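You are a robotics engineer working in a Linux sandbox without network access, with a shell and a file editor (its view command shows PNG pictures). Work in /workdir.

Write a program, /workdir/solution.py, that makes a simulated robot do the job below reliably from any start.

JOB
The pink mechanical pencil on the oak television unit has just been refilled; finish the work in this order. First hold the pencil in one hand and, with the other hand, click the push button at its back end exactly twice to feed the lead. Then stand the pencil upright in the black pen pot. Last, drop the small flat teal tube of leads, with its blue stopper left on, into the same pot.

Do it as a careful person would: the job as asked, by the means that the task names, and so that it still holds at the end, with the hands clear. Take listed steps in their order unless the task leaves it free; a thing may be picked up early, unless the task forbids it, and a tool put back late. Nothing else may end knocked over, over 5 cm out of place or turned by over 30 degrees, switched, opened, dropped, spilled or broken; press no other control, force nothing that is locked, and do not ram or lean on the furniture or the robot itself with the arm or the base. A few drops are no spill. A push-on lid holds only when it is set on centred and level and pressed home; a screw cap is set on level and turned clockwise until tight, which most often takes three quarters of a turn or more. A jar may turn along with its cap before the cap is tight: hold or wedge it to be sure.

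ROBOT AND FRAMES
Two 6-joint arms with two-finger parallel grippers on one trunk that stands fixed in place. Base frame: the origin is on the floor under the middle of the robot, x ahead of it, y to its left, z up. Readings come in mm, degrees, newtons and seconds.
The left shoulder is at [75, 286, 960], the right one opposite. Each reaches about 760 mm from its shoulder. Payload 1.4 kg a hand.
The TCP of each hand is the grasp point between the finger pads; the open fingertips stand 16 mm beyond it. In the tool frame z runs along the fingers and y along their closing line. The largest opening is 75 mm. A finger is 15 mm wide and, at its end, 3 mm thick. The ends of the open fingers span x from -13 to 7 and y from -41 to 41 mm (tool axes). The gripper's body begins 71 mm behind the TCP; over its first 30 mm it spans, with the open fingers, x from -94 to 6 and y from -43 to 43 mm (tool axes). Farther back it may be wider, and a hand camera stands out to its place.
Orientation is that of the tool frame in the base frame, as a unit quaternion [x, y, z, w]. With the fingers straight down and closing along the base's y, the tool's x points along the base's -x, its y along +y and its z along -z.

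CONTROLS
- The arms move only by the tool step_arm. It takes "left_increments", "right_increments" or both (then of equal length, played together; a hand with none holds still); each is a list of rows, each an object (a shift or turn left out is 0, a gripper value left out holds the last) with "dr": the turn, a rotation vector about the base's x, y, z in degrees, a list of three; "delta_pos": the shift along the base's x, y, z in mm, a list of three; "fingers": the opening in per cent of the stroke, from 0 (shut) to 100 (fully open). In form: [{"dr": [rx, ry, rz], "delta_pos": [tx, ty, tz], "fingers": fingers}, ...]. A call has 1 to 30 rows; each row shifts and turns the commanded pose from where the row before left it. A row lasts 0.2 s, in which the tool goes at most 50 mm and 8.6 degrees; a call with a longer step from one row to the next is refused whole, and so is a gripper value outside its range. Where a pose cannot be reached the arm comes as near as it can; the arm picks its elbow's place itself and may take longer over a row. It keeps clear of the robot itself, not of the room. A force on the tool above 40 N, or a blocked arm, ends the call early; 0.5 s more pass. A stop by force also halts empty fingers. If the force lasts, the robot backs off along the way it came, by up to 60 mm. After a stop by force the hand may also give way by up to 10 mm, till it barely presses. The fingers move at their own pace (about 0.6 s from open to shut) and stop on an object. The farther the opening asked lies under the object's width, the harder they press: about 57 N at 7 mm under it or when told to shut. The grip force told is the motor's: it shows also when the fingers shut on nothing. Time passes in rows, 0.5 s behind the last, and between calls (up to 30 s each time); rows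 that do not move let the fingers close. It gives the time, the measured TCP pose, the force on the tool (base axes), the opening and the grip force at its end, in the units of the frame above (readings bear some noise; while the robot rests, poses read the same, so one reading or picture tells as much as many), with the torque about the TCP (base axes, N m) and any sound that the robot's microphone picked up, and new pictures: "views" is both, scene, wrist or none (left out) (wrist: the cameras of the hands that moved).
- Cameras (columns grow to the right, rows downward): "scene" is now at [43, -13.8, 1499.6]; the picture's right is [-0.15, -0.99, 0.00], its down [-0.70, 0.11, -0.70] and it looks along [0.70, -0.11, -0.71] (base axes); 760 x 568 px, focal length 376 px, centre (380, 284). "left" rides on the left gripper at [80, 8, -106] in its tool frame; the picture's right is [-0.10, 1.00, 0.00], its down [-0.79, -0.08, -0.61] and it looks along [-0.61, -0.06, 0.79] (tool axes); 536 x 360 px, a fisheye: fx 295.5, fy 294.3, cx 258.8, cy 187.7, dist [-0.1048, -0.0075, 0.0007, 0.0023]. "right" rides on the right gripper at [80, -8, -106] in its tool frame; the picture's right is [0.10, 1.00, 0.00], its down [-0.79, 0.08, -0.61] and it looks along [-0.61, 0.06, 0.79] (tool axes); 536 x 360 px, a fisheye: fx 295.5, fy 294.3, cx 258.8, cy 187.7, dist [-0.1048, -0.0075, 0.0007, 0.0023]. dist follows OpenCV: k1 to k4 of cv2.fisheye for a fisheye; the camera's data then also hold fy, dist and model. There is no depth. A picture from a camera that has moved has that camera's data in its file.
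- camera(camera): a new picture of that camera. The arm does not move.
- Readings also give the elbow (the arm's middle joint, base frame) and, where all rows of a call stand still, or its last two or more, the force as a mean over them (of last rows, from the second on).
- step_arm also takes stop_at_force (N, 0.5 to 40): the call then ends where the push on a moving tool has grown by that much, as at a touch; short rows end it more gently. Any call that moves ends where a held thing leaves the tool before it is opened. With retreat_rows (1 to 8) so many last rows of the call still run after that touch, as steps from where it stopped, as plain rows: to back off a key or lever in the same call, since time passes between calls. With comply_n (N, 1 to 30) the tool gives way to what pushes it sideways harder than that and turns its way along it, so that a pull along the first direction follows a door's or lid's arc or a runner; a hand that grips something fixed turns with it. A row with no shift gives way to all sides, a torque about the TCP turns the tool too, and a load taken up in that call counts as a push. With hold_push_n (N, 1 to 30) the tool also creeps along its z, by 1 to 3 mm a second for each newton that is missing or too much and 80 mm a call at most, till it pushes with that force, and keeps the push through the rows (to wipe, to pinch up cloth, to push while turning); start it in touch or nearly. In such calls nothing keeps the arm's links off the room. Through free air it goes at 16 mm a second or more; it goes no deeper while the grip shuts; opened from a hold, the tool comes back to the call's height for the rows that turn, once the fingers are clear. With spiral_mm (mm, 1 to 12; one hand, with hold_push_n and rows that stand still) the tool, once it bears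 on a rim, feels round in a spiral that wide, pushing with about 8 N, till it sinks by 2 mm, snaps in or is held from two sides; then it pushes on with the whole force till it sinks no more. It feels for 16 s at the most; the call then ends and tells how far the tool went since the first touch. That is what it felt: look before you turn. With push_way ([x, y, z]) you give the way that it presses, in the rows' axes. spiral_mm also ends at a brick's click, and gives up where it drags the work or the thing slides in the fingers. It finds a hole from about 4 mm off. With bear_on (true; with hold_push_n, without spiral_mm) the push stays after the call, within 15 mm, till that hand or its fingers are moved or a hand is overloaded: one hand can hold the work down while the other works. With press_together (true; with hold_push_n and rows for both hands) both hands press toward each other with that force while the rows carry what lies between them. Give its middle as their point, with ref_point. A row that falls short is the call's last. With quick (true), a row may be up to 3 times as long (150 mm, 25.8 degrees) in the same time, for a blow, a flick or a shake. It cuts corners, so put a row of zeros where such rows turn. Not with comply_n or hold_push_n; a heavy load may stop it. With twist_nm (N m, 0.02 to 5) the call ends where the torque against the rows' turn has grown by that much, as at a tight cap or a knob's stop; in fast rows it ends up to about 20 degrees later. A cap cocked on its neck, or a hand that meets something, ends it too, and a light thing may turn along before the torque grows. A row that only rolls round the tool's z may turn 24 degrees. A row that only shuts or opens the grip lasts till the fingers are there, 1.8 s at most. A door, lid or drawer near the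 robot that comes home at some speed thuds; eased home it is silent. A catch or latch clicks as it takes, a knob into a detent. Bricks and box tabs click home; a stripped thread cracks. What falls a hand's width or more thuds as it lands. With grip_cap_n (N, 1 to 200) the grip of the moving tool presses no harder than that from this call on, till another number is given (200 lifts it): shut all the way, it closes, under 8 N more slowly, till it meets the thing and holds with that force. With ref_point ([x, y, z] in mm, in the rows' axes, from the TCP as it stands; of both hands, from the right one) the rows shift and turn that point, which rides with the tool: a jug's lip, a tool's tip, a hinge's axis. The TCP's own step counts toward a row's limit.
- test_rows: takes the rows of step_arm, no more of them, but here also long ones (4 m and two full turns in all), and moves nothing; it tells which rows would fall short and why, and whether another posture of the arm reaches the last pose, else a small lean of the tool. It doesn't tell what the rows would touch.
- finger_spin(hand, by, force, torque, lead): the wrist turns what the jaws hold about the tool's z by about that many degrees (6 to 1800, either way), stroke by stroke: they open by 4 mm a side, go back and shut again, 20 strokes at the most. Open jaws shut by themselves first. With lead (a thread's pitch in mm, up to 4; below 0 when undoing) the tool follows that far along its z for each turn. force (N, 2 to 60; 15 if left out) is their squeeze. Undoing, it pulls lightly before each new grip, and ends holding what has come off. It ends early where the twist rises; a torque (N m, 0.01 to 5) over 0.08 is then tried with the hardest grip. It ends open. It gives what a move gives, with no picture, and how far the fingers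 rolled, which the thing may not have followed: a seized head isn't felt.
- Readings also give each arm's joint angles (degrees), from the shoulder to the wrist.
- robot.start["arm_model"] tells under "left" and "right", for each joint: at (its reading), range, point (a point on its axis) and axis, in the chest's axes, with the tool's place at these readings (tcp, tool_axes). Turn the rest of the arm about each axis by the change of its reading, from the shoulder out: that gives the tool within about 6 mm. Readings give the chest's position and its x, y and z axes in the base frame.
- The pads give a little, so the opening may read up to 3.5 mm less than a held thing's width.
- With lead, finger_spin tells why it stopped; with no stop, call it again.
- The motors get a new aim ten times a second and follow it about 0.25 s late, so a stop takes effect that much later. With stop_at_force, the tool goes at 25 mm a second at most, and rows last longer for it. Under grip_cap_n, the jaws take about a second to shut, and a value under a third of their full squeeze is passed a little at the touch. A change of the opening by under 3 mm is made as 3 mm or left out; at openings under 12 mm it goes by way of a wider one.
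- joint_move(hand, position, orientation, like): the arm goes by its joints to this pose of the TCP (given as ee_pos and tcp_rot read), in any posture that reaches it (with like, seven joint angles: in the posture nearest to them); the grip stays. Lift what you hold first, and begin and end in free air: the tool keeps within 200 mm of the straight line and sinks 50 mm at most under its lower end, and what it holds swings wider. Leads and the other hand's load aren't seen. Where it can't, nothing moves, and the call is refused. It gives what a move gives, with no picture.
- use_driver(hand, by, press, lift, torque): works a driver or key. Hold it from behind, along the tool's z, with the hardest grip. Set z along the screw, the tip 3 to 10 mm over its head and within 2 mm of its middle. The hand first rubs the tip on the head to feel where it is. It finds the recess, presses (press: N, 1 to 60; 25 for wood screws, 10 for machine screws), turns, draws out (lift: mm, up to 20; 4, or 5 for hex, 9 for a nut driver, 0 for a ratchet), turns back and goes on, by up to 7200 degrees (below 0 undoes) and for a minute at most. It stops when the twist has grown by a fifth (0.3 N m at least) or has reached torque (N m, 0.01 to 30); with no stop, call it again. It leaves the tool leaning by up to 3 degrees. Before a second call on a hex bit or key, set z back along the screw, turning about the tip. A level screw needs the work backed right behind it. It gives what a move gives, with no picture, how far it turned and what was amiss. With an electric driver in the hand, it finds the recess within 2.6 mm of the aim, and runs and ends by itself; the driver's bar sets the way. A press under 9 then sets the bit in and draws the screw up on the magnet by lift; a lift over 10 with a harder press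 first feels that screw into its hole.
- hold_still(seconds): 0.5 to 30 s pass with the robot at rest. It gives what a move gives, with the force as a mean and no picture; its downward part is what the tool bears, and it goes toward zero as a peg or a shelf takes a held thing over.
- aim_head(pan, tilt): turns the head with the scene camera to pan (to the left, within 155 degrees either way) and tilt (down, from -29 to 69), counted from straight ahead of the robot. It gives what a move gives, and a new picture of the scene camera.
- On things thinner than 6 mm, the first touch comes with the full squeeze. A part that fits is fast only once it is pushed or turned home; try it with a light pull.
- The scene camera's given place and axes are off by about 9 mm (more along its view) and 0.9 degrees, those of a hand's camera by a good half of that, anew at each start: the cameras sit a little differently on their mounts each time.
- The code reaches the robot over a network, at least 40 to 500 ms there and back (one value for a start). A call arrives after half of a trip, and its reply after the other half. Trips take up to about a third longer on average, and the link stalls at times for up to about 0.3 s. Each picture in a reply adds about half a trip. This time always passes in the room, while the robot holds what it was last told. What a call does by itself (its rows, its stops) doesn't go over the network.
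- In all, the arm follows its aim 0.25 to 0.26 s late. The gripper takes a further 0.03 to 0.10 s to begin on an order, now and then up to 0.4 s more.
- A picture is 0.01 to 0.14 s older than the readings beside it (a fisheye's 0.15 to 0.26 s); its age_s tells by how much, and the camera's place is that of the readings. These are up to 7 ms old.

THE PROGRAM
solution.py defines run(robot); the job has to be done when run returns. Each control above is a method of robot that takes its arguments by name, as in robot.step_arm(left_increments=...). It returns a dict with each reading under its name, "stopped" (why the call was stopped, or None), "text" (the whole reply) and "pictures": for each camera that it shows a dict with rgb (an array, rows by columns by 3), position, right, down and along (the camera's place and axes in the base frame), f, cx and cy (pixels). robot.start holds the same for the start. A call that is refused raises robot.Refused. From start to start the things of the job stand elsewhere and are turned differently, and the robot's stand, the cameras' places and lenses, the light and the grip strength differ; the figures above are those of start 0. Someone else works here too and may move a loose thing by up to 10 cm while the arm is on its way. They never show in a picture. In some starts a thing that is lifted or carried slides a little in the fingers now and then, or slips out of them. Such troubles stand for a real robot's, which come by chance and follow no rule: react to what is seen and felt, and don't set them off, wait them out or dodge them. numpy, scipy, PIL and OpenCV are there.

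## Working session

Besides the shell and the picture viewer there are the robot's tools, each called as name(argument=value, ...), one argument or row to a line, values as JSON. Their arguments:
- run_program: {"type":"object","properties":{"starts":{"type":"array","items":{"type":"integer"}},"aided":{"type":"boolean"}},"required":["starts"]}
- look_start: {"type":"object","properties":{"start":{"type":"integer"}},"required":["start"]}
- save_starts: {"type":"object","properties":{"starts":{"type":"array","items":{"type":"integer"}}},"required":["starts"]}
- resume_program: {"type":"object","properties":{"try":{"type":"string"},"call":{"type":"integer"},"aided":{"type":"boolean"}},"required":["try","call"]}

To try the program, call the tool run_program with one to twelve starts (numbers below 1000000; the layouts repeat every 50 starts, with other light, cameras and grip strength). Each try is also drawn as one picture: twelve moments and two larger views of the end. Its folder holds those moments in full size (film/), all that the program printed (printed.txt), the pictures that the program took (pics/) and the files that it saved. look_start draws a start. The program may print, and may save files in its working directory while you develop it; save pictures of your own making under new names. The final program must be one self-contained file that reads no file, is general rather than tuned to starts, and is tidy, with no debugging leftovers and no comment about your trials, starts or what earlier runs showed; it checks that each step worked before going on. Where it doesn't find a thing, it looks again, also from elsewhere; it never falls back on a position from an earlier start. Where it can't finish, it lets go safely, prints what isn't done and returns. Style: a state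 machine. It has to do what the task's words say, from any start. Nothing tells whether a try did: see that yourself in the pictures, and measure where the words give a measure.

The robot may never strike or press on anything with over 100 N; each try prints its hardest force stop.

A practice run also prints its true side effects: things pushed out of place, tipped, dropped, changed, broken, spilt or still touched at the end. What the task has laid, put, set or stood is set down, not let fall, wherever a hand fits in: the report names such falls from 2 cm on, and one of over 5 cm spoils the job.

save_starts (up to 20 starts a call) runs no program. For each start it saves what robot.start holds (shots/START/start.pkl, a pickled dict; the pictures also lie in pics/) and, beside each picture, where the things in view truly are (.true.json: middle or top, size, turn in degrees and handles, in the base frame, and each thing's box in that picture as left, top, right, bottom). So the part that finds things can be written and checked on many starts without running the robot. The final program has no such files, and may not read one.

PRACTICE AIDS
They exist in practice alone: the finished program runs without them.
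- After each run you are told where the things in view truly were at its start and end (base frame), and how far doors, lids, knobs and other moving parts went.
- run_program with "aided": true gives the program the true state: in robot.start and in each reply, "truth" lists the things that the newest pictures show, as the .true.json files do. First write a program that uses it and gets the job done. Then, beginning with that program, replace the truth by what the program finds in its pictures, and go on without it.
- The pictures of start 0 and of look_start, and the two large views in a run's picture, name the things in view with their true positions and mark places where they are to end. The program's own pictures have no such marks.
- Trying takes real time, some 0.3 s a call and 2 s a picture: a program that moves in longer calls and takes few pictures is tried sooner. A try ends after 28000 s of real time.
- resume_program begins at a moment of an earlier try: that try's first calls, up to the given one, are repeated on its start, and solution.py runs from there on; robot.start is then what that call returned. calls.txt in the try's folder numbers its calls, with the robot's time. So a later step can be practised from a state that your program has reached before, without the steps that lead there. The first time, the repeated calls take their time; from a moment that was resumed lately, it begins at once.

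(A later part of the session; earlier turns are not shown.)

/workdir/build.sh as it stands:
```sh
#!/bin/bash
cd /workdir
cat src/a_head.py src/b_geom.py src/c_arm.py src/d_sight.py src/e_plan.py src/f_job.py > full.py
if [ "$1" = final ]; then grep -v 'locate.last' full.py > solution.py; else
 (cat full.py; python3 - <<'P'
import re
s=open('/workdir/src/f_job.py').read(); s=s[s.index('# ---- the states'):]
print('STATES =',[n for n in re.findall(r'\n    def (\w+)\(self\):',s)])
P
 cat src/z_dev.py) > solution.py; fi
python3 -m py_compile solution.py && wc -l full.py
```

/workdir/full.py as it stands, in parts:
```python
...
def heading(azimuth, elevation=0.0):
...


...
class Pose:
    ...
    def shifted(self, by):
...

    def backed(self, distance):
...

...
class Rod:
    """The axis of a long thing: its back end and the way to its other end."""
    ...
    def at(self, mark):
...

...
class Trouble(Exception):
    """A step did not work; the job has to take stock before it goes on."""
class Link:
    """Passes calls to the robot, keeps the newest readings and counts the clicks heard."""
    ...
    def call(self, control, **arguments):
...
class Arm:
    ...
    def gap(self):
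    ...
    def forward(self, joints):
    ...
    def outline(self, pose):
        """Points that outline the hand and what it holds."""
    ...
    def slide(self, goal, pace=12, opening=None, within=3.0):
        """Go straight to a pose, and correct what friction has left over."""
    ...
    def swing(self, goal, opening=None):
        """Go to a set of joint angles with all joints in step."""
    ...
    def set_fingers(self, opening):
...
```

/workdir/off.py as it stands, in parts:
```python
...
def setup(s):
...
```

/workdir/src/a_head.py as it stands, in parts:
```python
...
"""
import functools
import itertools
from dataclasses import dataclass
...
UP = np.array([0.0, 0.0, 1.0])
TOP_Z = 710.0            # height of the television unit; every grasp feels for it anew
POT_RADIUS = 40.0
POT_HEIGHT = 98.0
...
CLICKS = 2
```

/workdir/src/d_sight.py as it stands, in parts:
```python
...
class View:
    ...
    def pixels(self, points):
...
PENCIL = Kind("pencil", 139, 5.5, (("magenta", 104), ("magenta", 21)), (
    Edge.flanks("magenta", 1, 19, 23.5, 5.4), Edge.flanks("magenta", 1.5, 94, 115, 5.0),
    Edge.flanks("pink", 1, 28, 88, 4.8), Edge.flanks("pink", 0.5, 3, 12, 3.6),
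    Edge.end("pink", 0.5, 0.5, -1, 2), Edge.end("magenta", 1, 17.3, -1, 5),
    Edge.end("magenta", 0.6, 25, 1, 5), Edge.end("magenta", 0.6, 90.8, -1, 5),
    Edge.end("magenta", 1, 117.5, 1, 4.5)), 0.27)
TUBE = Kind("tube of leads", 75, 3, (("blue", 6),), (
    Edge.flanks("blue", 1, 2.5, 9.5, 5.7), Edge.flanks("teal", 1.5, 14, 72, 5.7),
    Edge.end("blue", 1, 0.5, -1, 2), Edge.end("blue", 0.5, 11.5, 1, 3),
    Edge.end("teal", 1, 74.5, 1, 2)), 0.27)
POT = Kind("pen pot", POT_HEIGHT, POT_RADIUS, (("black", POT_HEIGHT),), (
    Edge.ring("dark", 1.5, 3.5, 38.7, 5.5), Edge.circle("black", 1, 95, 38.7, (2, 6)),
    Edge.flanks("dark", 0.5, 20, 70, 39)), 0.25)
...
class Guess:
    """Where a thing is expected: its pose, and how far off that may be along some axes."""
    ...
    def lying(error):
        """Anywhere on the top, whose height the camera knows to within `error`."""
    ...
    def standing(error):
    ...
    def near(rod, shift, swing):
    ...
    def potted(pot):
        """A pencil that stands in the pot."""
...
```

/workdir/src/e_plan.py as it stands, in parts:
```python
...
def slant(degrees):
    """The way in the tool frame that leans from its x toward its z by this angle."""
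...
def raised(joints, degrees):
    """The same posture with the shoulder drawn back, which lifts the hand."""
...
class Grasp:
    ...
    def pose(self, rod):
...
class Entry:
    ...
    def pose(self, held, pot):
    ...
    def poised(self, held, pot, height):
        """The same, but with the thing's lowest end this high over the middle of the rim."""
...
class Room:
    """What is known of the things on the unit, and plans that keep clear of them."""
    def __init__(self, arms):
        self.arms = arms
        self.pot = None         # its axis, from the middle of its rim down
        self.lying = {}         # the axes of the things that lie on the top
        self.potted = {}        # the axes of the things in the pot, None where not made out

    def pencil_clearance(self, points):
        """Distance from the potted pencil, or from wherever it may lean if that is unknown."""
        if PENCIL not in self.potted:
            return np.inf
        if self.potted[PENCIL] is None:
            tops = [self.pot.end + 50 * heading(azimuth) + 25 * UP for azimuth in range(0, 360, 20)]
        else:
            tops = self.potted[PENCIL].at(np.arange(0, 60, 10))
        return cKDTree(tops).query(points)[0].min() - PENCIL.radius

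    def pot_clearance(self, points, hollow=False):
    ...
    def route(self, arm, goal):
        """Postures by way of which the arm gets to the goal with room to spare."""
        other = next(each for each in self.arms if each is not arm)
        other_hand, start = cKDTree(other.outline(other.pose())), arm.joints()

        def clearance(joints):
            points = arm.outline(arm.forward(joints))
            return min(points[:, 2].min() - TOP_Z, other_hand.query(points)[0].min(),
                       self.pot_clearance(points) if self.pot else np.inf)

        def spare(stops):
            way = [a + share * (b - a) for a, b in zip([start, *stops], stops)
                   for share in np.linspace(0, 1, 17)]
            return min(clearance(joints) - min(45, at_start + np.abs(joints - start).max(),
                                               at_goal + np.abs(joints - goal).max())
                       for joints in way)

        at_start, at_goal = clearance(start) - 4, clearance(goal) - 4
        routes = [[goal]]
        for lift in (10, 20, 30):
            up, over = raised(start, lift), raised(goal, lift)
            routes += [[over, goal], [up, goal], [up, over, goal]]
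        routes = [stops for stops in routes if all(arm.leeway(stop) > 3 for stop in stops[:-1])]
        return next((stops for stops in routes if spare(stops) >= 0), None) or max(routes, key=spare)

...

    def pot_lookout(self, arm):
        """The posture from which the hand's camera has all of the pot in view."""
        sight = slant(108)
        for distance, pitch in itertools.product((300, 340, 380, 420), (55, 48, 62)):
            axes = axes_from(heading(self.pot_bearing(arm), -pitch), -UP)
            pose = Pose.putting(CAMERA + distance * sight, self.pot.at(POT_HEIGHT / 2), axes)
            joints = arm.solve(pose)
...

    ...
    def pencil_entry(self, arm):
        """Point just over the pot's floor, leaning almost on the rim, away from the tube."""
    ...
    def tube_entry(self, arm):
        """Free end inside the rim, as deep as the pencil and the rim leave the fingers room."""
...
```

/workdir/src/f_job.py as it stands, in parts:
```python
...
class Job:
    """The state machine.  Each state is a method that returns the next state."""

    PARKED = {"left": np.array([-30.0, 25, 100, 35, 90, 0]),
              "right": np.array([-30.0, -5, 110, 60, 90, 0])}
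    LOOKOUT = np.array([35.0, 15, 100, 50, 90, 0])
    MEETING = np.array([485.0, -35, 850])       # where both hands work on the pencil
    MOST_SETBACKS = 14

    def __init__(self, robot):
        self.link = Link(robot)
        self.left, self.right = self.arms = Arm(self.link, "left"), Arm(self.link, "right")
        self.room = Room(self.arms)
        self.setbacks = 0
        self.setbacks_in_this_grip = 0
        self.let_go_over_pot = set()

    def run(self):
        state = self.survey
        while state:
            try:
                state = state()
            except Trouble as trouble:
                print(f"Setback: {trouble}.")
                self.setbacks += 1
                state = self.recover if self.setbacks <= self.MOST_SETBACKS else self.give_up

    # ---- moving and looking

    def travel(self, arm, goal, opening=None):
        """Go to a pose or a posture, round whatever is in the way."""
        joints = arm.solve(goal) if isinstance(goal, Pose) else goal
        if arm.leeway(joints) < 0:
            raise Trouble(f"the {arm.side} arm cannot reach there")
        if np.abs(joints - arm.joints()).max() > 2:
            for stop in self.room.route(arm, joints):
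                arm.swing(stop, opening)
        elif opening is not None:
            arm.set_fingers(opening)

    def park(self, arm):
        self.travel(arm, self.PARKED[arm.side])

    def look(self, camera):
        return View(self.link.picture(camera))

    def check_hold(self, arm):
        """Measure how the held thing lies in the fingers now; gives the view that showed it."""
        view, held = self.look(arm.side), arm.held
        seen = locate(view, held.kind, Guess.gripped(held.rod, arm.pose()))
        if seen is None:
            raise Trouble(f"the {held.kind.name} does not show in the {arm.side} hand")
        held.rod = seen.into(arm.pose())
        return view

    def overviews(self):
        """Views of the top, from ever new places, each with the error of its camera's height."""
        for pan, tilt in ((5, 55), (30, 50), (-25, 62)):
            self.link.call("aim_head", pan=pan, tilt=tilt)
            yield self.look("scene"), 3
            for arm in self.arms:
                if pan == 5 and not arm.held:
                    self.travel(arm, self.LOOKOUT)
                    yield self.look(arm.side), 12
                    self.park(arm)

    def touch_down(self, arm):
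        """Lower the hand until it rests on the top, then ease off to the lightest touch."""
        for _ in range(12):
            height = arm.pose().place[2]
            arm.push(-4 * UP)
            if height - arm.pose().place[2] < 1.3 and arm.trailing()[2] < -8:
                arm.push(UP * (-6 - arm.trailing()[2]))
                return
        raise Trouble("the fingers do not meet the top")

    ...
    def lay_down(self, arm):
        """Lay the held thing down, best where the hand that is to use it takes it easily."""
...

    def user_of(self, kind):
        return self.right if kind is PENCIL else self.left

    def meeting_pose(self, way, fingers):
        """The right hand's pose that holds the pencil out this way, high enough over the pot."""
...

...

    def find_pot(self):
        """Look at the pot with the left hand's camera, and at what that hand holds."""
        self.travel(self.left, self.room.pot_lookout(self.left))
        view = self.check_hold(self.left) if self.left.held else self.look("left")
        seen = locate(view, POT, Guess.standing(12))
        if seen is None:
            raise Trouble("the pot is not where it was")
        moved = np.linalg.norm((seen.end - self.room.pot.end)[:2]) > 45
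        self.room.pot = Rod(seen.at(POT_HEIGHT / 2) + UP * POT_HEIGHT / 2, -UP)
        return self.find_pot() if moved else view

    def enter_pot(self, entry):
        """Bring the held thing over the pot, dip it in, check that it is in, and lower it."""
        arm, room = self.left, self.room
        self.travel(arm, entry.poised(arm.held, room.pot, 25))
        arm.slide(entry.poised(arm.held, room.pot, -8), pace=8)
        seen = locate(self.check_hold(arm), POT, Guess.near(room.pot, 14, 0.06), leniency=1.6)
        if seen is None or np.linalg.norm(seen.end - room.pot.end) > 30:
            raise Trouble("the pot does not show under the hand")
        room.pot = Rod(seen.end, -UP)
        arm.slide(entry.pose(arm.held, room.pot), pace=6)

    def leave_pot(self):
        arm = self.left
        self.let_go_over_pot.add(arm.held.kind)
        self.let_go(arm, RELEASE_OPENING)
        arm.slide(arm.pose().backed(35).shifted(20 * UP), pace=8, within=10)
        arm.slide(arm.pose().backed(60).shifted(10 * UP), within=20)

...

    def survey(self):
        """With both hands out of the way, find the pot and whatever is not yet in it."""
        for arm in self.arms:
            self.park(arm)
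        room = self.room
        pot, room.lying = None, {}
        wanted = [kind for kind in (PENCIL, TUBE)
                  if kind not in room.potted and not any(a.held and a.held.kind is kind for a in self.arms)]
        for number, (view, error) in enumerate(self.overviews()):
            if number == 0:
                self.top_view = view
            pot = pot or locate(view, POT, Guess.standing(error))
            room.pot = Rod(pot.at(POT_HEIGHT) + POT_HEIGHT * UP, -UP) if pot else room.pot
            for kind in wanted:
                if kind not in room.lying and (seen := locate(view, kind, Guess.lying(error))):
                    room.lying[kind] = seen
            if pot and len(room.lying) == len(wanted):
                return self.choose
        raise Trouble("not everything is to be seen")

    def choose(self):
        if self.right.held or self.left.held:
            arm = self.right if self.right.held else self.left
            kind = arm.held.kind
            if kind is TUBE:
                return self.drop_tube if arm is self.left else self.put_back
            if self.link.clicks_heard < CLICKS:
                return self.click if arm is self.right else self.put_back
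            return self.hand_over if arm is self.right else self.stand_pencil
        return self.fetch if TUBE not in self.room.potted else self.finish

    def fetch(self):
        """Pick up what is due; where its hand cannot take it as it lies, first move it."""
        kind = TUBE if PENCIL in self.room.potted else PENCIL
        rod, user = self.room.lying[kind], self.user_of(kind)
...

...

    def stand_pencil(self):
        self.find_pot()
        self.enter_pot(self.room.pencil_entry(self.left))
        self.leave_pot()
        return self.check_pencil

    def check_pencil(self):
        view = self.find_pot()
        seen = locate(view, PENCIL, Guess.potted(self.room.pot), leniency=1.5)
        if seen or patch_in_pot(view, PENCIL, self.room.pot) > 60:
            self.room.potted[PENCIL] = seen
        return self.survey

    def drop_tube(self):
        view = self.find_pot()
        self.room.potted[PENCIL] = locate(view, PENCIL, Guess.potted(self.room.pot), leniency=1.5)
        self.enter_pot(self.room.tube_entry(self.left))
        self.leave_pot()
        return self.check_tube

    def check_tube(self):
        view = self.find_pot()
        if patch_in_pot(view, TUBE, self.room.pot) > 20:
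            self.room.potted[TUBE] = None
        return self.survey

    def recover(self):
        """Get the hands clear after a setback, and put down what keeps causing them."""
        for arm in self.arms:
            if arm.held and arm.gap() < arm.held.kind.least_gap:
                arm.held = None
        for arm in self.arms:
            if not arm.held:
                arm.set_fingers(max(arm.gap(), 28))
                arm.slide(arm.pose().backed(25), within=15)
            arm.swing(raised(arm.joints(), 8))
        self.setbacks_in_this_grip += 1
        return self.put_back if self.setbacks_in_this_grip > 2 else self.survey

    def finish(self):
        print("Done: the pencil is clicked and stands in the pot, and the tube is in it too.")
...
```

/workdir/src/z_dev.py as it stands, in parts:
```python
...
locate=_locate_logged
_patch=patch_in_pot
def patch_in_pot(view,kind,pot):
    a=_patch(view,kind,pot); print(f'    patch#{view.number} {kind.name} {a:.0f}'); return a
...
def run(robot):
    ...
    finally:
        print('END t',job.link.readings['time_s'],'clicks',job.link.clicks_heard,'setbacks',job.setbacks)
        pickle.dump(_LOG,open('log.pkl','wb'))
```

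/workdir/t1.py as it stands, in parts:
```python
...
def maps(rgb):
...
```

View /workdir/runs/011_start0/film.png

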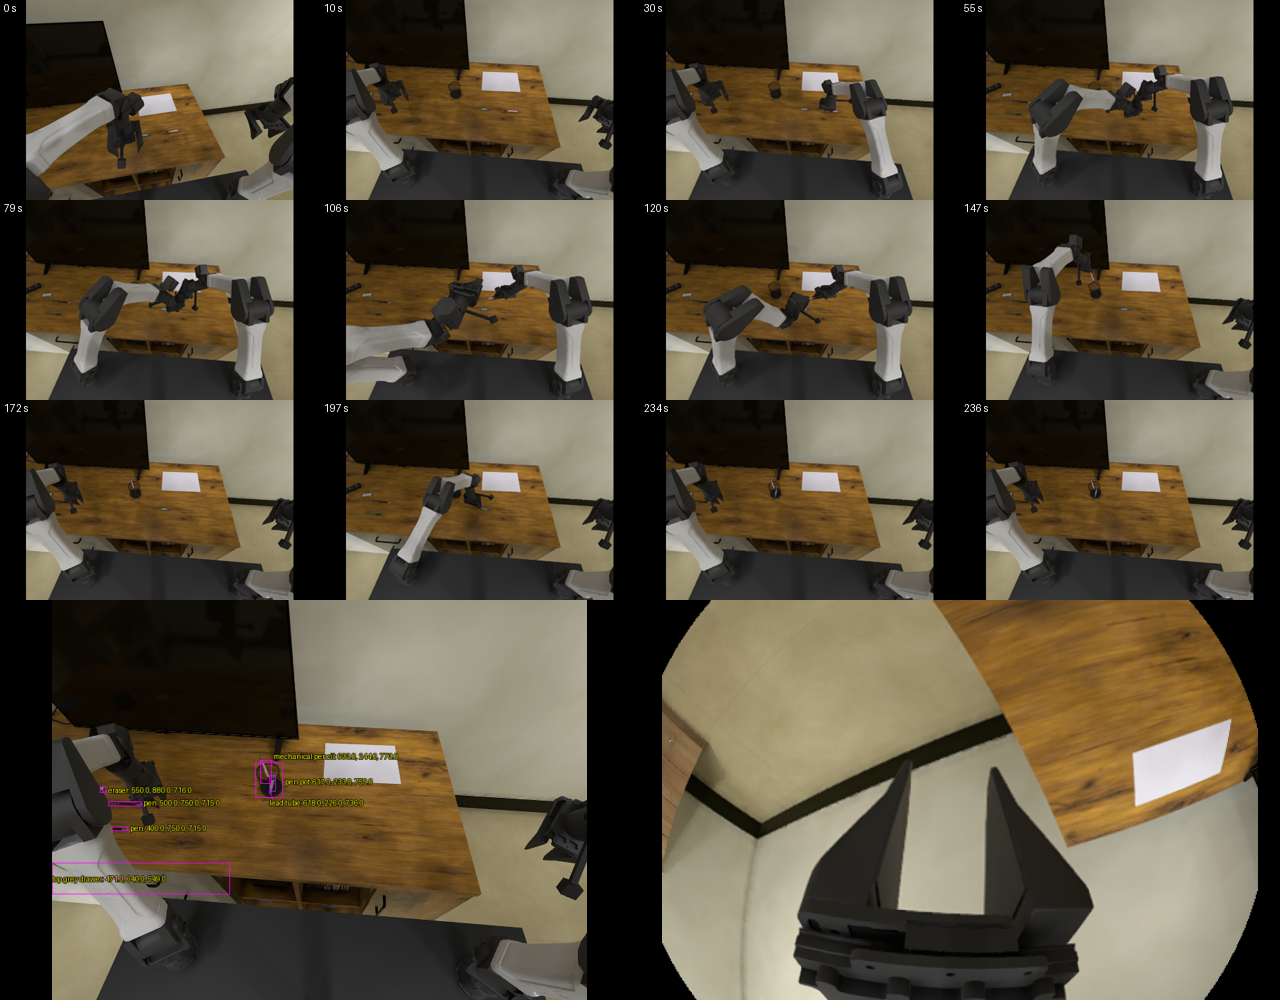

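```bash
cd /workdir && python3 - <<'E'
s=open('/workdir/src/e_plan.py').read()
s=s.replace('''        self.potted = {}        # the axes of the things in the pot, None where not made out
''','''        self.potted = set()     # the things that were seen in the pot
        self.leaning = None     # the potted pencil's axis, from the middle of the rim

    def place_pot(self, seen):
        self.pot = Rod(seen.end, -UP)

    def note_contents(self, view):
        """Take from a close view of the pot which things are in it."""
        pencil = locate(view, PENCIL, Guess.potted(self.pot))
        self.leaning = pencil and Rod(pencil.end - self.pot.end, pencil.way)
        self.potted = {kind for kind in (PENCIL, TUBE) if patch_in_pot(view, kind, self.pot) > 25}
''')
s=s.replace('''        if self.potted[PENCIL] is None:
            tops = [self.pot.end + 50 * heading(azimuth) + 25 * UP for azimuth in range(0, 360, 20)]
        else:
            tops = self.potted[PENCIL].at(np.arange(0, 60, 10))
        return cKDTree(tops).query(points)[0].min() - PENCIL.radius''','''        if self.leaning:
            tops = self.leaning.at(np.arange(0, 60, 10))
        else:
            tops = [50 * heading(azimuth) + 25 * UP for azimuth in range(0, 360, 20)]
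        return cKDTree(self.pot.end + tops).query(points)[0].min() - PENCIL.radius''')
s=s.replace('''            return min(clearance(joints) - min(45, at_start + np.abs(joints - start).max(),
                                               at_goal + np.abs(joints - goal).max())
                       for joints in way)''','''            return min(clearance(joints) - min(42, at_start + np.abs(joints - start).max() / 2,
                                               at_goal + np.abs(joints - goal).max() / 2)
                       for joints in way)''')
s=s.replace('for lift in (10, 20, 30):','for lift in (4, 8, 13, 20, 30):')
s=s.replace('''    def pot_lookout(self, arm):
        """The posture from which the hand's camera has all of the pot in view."""
        sight = slant(108)
        for distance, pitch in itertools.product((300, 340, 380, 420), (55, 48, 62)):''','''    def pot_lookout(self, arm, nearest):
        """A posture from which the hand's camera has all of the pot in view."""
        sight = slant(108)
        for distance, pitch in itertools.product(range(nearest, 480, 40), (55, 48, 62)):''')
open('/workdir/src/e_plan.py','w').write(s)

s=open('/workdir/src/d_sight.py').read()
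a=s.index('def patch_in_pot')
s=s[:a]+'''def pot_outline(view, pot):
    ring = np.array([(POT_RADIUS + 4) * heading(azimuth) for azimuth in range(0, 360, 20)])
    corners = view.pixels(np.vstack([pot.end + ring, pot.at(POT_HEIGHT) + ring]))
    return cv2.convexHull(corners.astype(np.int32))


def overlaps_pot(view, point, pot):
    return cv2.pointPolygonTest(pot_outline(view, pot), view.pixels(point).tolist(), False) >= 0


def patch_in_pot(view, kind, pot):
    """The area, in mm squared, of the thing's own colour that shows within the pot's outline."""
    strength = view.maps[kind.beacons[0][0]]
    inside = cv2.fillConvexPoly(np.zeros(strength.shape, np.uint8), pot_outline(view, pot), 1)
    pixel = np.linalg.norm(pot.at(POT_HEIGHT / 2) - view.camera.place) / view.focal[0]
    return (strength[inside > 0] > 0.15).sum() * pixel ** 2
'''
open('/workdir/src/d_sight.py','w').write(s)

s=open('/workdir/src/f_job.py').read()
def swap(start,end,new):
    global s
    a=s.index(start); b=s.index(end,a) if end else len(s); s=s[:a]+new+s[b:]
swap('    PARKED =','    # ---- moving and looking','''    PARKED = {"left": np.array([-30.0, 25, 100, 35, 90, 0]),
              "right": np.array([-30.0, -5, 110, 60, 90, 0])}
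    WAITING = np.array([8.0, 28, 100, 35, 90, 0])       # the right hand, loaded, over the top
    LOOKOUT = np.array([30.0, 10, 105, 55, 90, 0])
    MEETING = np.array([485.0, -35, 850])               # where both hands work on the pencil
    MOST_STEPS = 90

    def __init__(self, robot):
        self.link = Link(robot)
        self.left, self.right = self.arms = Arm(self.link, "left"), Arm(self.link, "right")
        self.room = Room(self.arms)
        self.top_view = None
        self.handled = set()
        self.setbacks_in_a_row = 0

    def run(self):
        state = self.survey
        for _ in range(self.MOST_STEPS):
            try:
                state = state()
            except Trouble as trouble:
                print(f"Setback: {trouble}.")
                self.setbacks_in_a_row += 1
                state = self.recover
            if state is None or self.setbacks_in_a_row > 6:
                break
        self.finish()

    def holder(self):
        return next((arm for arm in self.arms if arm.held), None)

    def user_of(self, kind):
        return self.right if kind is PENCIL else self.left

    def due(self):
        """The thing that is to go into the pot next."""
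        return next((kind for kind in (PENCIL, TUBE) if kind not in self.room.potted), None)

''')
swap('    def park(','    def look(','''    def park(self, arm):
        loaded_right = arm is self.right and arm.held
        self.travel(arm, self.WAITING if loaded_right else self.PARKED[arm.side])

    def rise(self, arm):
        """Lift the hand until it is well clear of the top and of the pot."""
        for _ in range(5):
            points = arm.outline(arm.pose())
            near_pot = self.room.pot and self.room.pot_clearance(points) < 20
            if points[:, 2].min() > TOP_Z + 55 and not near_pot:
                break
            arm.swing(raised(arm.joints(), 5))

''')
swap('    def overviews(','    def touch_down(','''    def overviews(self):
        """Views of the top from ever new places, each with the error of its camera's height."""
        self.link.call("aim_head", pan=5, tilt=55)
        self.top_view = self.look("scene")
        yield self.top_view, 3
        if self.handled and self.room.pot and not self.holder():
            view, _ = self.find_pot()
            self.room.note_contents(view)
            yield view, 12
        for arm in self.arms:
            if not arm.held:
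                self.travel(arm, self.LOOKOUT)
                yield self.look(arm.side), 12
                self.park(arm)
        for pan, tilt in ((30, 50), (-25, 62)):
            self.link.call("aim_head", pan=pan, tilt=tilt)
            yield self.look("scene"), 3

''')
s=s.replace('''        self.setbacks_in_this_grip = 0
        arm.slide(arm.pose().shifted(22''','''        self.handled.add(kind)
        self.setbacks_in_a_row = 0
        arm.slide(arm.pose().shifted(22''')
s=s.replace('self.setbacks_in_this_grip = 0','self.setbacks_in_a_row = 0')
s=s.replace('''    def user_of(self, kind):
        return self.right if kind is PENCIL else self.left

    def meeting_pose''','''    def meeting_pose''')
swap('    def find_pot(','    def leave_pot(','''    def find_pot(self):
        """Measure the pot with the left hand's camera; gives the view and the pot as seen."""
        arm, room, nearest = self.left, self.room, 300
        for _ in range(3):
            self.travel(arm, room.pot_lookout(arm, nearest))
            view = self.check_hold(arm) if arm.held else self.look("left")
            seen = locate(view, POT, Guess.standing(12))
            if seen is None:
                nearest += 70
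                continue
            moved = np.linalg.norm((seen.end - room.pot.end)[:2])
            room.place_pot(seen)
            if moved < 45:
                return view, seen
        raise Trouble("the pot is not where it was")

    def enter_pot(self, entry, seen):
        """Bring the held thing over the pot, dip it in, check that it is in, and lower it."""
        arm, room = self.left, self.room
        self.travel(arm, entry.poised(arm.held, room.pot, 25))
        arm.slide(entry.poised(arm.held, room.pot, -12), pace=8)
        seen = locate(self.check_hold(arm), POT, Guess.near(seen, 12, 0.04), leniency=1.7)
        if seen is None or np.linalg.norm(seen.end - room.pot.end) > 30:
            raise Trouble("the pot does not show under the hand")
        room.place_pot(seen)
        arm.slide(entry.pose(arm.held, room.pot), pace=6)

''')
s=s.replace('        self.let_go_over_pot.add(arm.held.kind)\n','')
swap('    def survey(','    def fetch(','''    def survey(self):
        """With the hands out of the way, find the pot and the thing that is due."""
        for arm in self.arms:
            self.park(arm)
        room, pot = self.room, None
        room.lying = {}
        for view, error in self.overviews():
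            if not pot and (pot := locate(view, POT, Guess.standing(error))):
                room.place_pot(pot)
            for kind in (PENCIL, TUBE):
                if kind in room.lying or kind in room.potted or not pot:
                    continue
                seen = locate(view, kind, Guess.lying(error))
                if seen and not (kind in self.handled and overlaps_pot(view, seen.at(40), room.pot)):
                    room.lying[kind] = seen
            if pot and (self.holder() or self.due() is None or self.due() in room.lying):
                return self.choose
        raise Trouble(f"the {self.due().name if pot else POT.name} is nowhere to be seen")

    def choose(self):
        arm = self.holder()
        if arm is None:
            return self.due() and self.fetch
        if self.setbacks_in_a_row > 2:
            return self.put_back
        if arm.held.kind is TUBE:
            return self.drop_tube if arm is self.left else self.put_back
        if self.link.clicks_heard < CLICKS:
            return self.click if arm is self.right else self.put_back
        return self.hand_over if arm is self.right else self.stand_pencil

''')
s=s.replace('kind = TUBE if PENCIL in self.room.potted else PENCIL','kind = self.due()')
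s=s.replace('''        for arm in self.arms:
            if arm.held:
                self.lay_down(arm)
        return self.survey''','''        self.lay_down(self.holder())
        return self.survey''')
swap('    def stand_pencil(',None,'''    def stand_pencil(self):
        _, pot = self.find_pot()
        self.enter_pot(self.room.pencil_entry(self.left), pot)
        self.leave_pot()
        return self.check_pot

    def drop_tube(self):
        _, pot = self.find_pot()
        self.enter_pot(self.room.tube_entry(self.left), pot)
        self.leave_pot()
        return self.check_pot

    def check_pot(self):
        view, _ = self.find_pot()
        self.room.note_contents(view)
        return self.due() and self.survey

    def recover(self):
        """Get the hands clear after a setback; the survey then shows how things stand."""
        for arm in self.arms:
            if arm.held and arm.gap() < arm.held.kind.least_gap:
                arm.held = None
        for arm in self.arms:
            if not arm.held:
                with contextlib.suppress(Trouble):
                    arm.set_fingers(max(arm.gap(), 28))
                    arm.slide(arm.pose().backed(25), within=15)
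            self.rise(arm)
        return self.survey

    def finish(self):
        """Leave the hands empty and clear, and tell how far the job got."""
        for arm in self.arms:
            with contextlib.suppress(Trouble):
                self.rise(arm)
                if arm.held:
                    self.lay_down(arm)
                self.park(arm)
        clicks = self.link.clicks_heard
        missing = [f"the {kind.name} is not in the pot" for kind in (PENCIL, TUBE)
                   if kind not in self.room.potted]
        if clicks != CLICKS:
            missing.insert(0, f"the button has clicked {clicks} times instead of {CLICKS}")
        print(f"Not done: {'; '.join(missing)}." if missing else "The job is done.")


def run(robot):
    Job(robot).run()
''')
open('/workdir/src/f_job.py','w').write(s)
s=open('/workdir/src/a_head.py').read().replace('import functools\n','import contextlib\nimport functools\n')
open('/workdir/src/a_head.py','w').write(s)
s=open('/workdir/src/z_dev.py').read().replace(",'setbacks',job.setbacks","")
s=s.replace("""        print('END t'""","""        print('TRUTH',{k:(v['centre'],v.get('tilt')) for k,v in _T.items() if k in ('mechanical pencil','lead tube','lead tube cap','pen pot')})
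        print('END t'""")
open('/workdir/src/z_dev.py','w').write(s)
E
cat > sm.sh <<'E'
#!/bin/bash
# summary of runs: sm.sh first last
cd /workdir/runs
for d in $(ls | awk -F_ -v a=$1 -v b=$2 '$1+0>=a && $1+0<=b'); do echo "--- $d: $(grep -E '^==' $d/printed.txt | awk '{printf "%s ", $2}' | sed 's/choose //g')"; grep -E 'Setback|!!|Not done|END|TRUTH|Error' $d/printed.txt | grep -v 'heard: click$' | cut -c1-220; done
E
chmod +x sm.sh; ./build.sh; python3 - <<'E'
import sys; sys.path.insert(0,'/workdir')
from off import *
L,R,room,T=setup(0)
print(R.forward(np.array([8.0, 28, 100, 35, 90, 0])).place, R.forward(np.array([30.0, 10, 105, 55, 90, 0])).place,L.forward(np.array([30.0, 10, 105, 55, 90, 0])).place)
E
```

```text
1193 full.py
[ 458.2 -244.2  846.7] [ 329.9 -144.3  926.4] [329.9 144.1 926.5]
```

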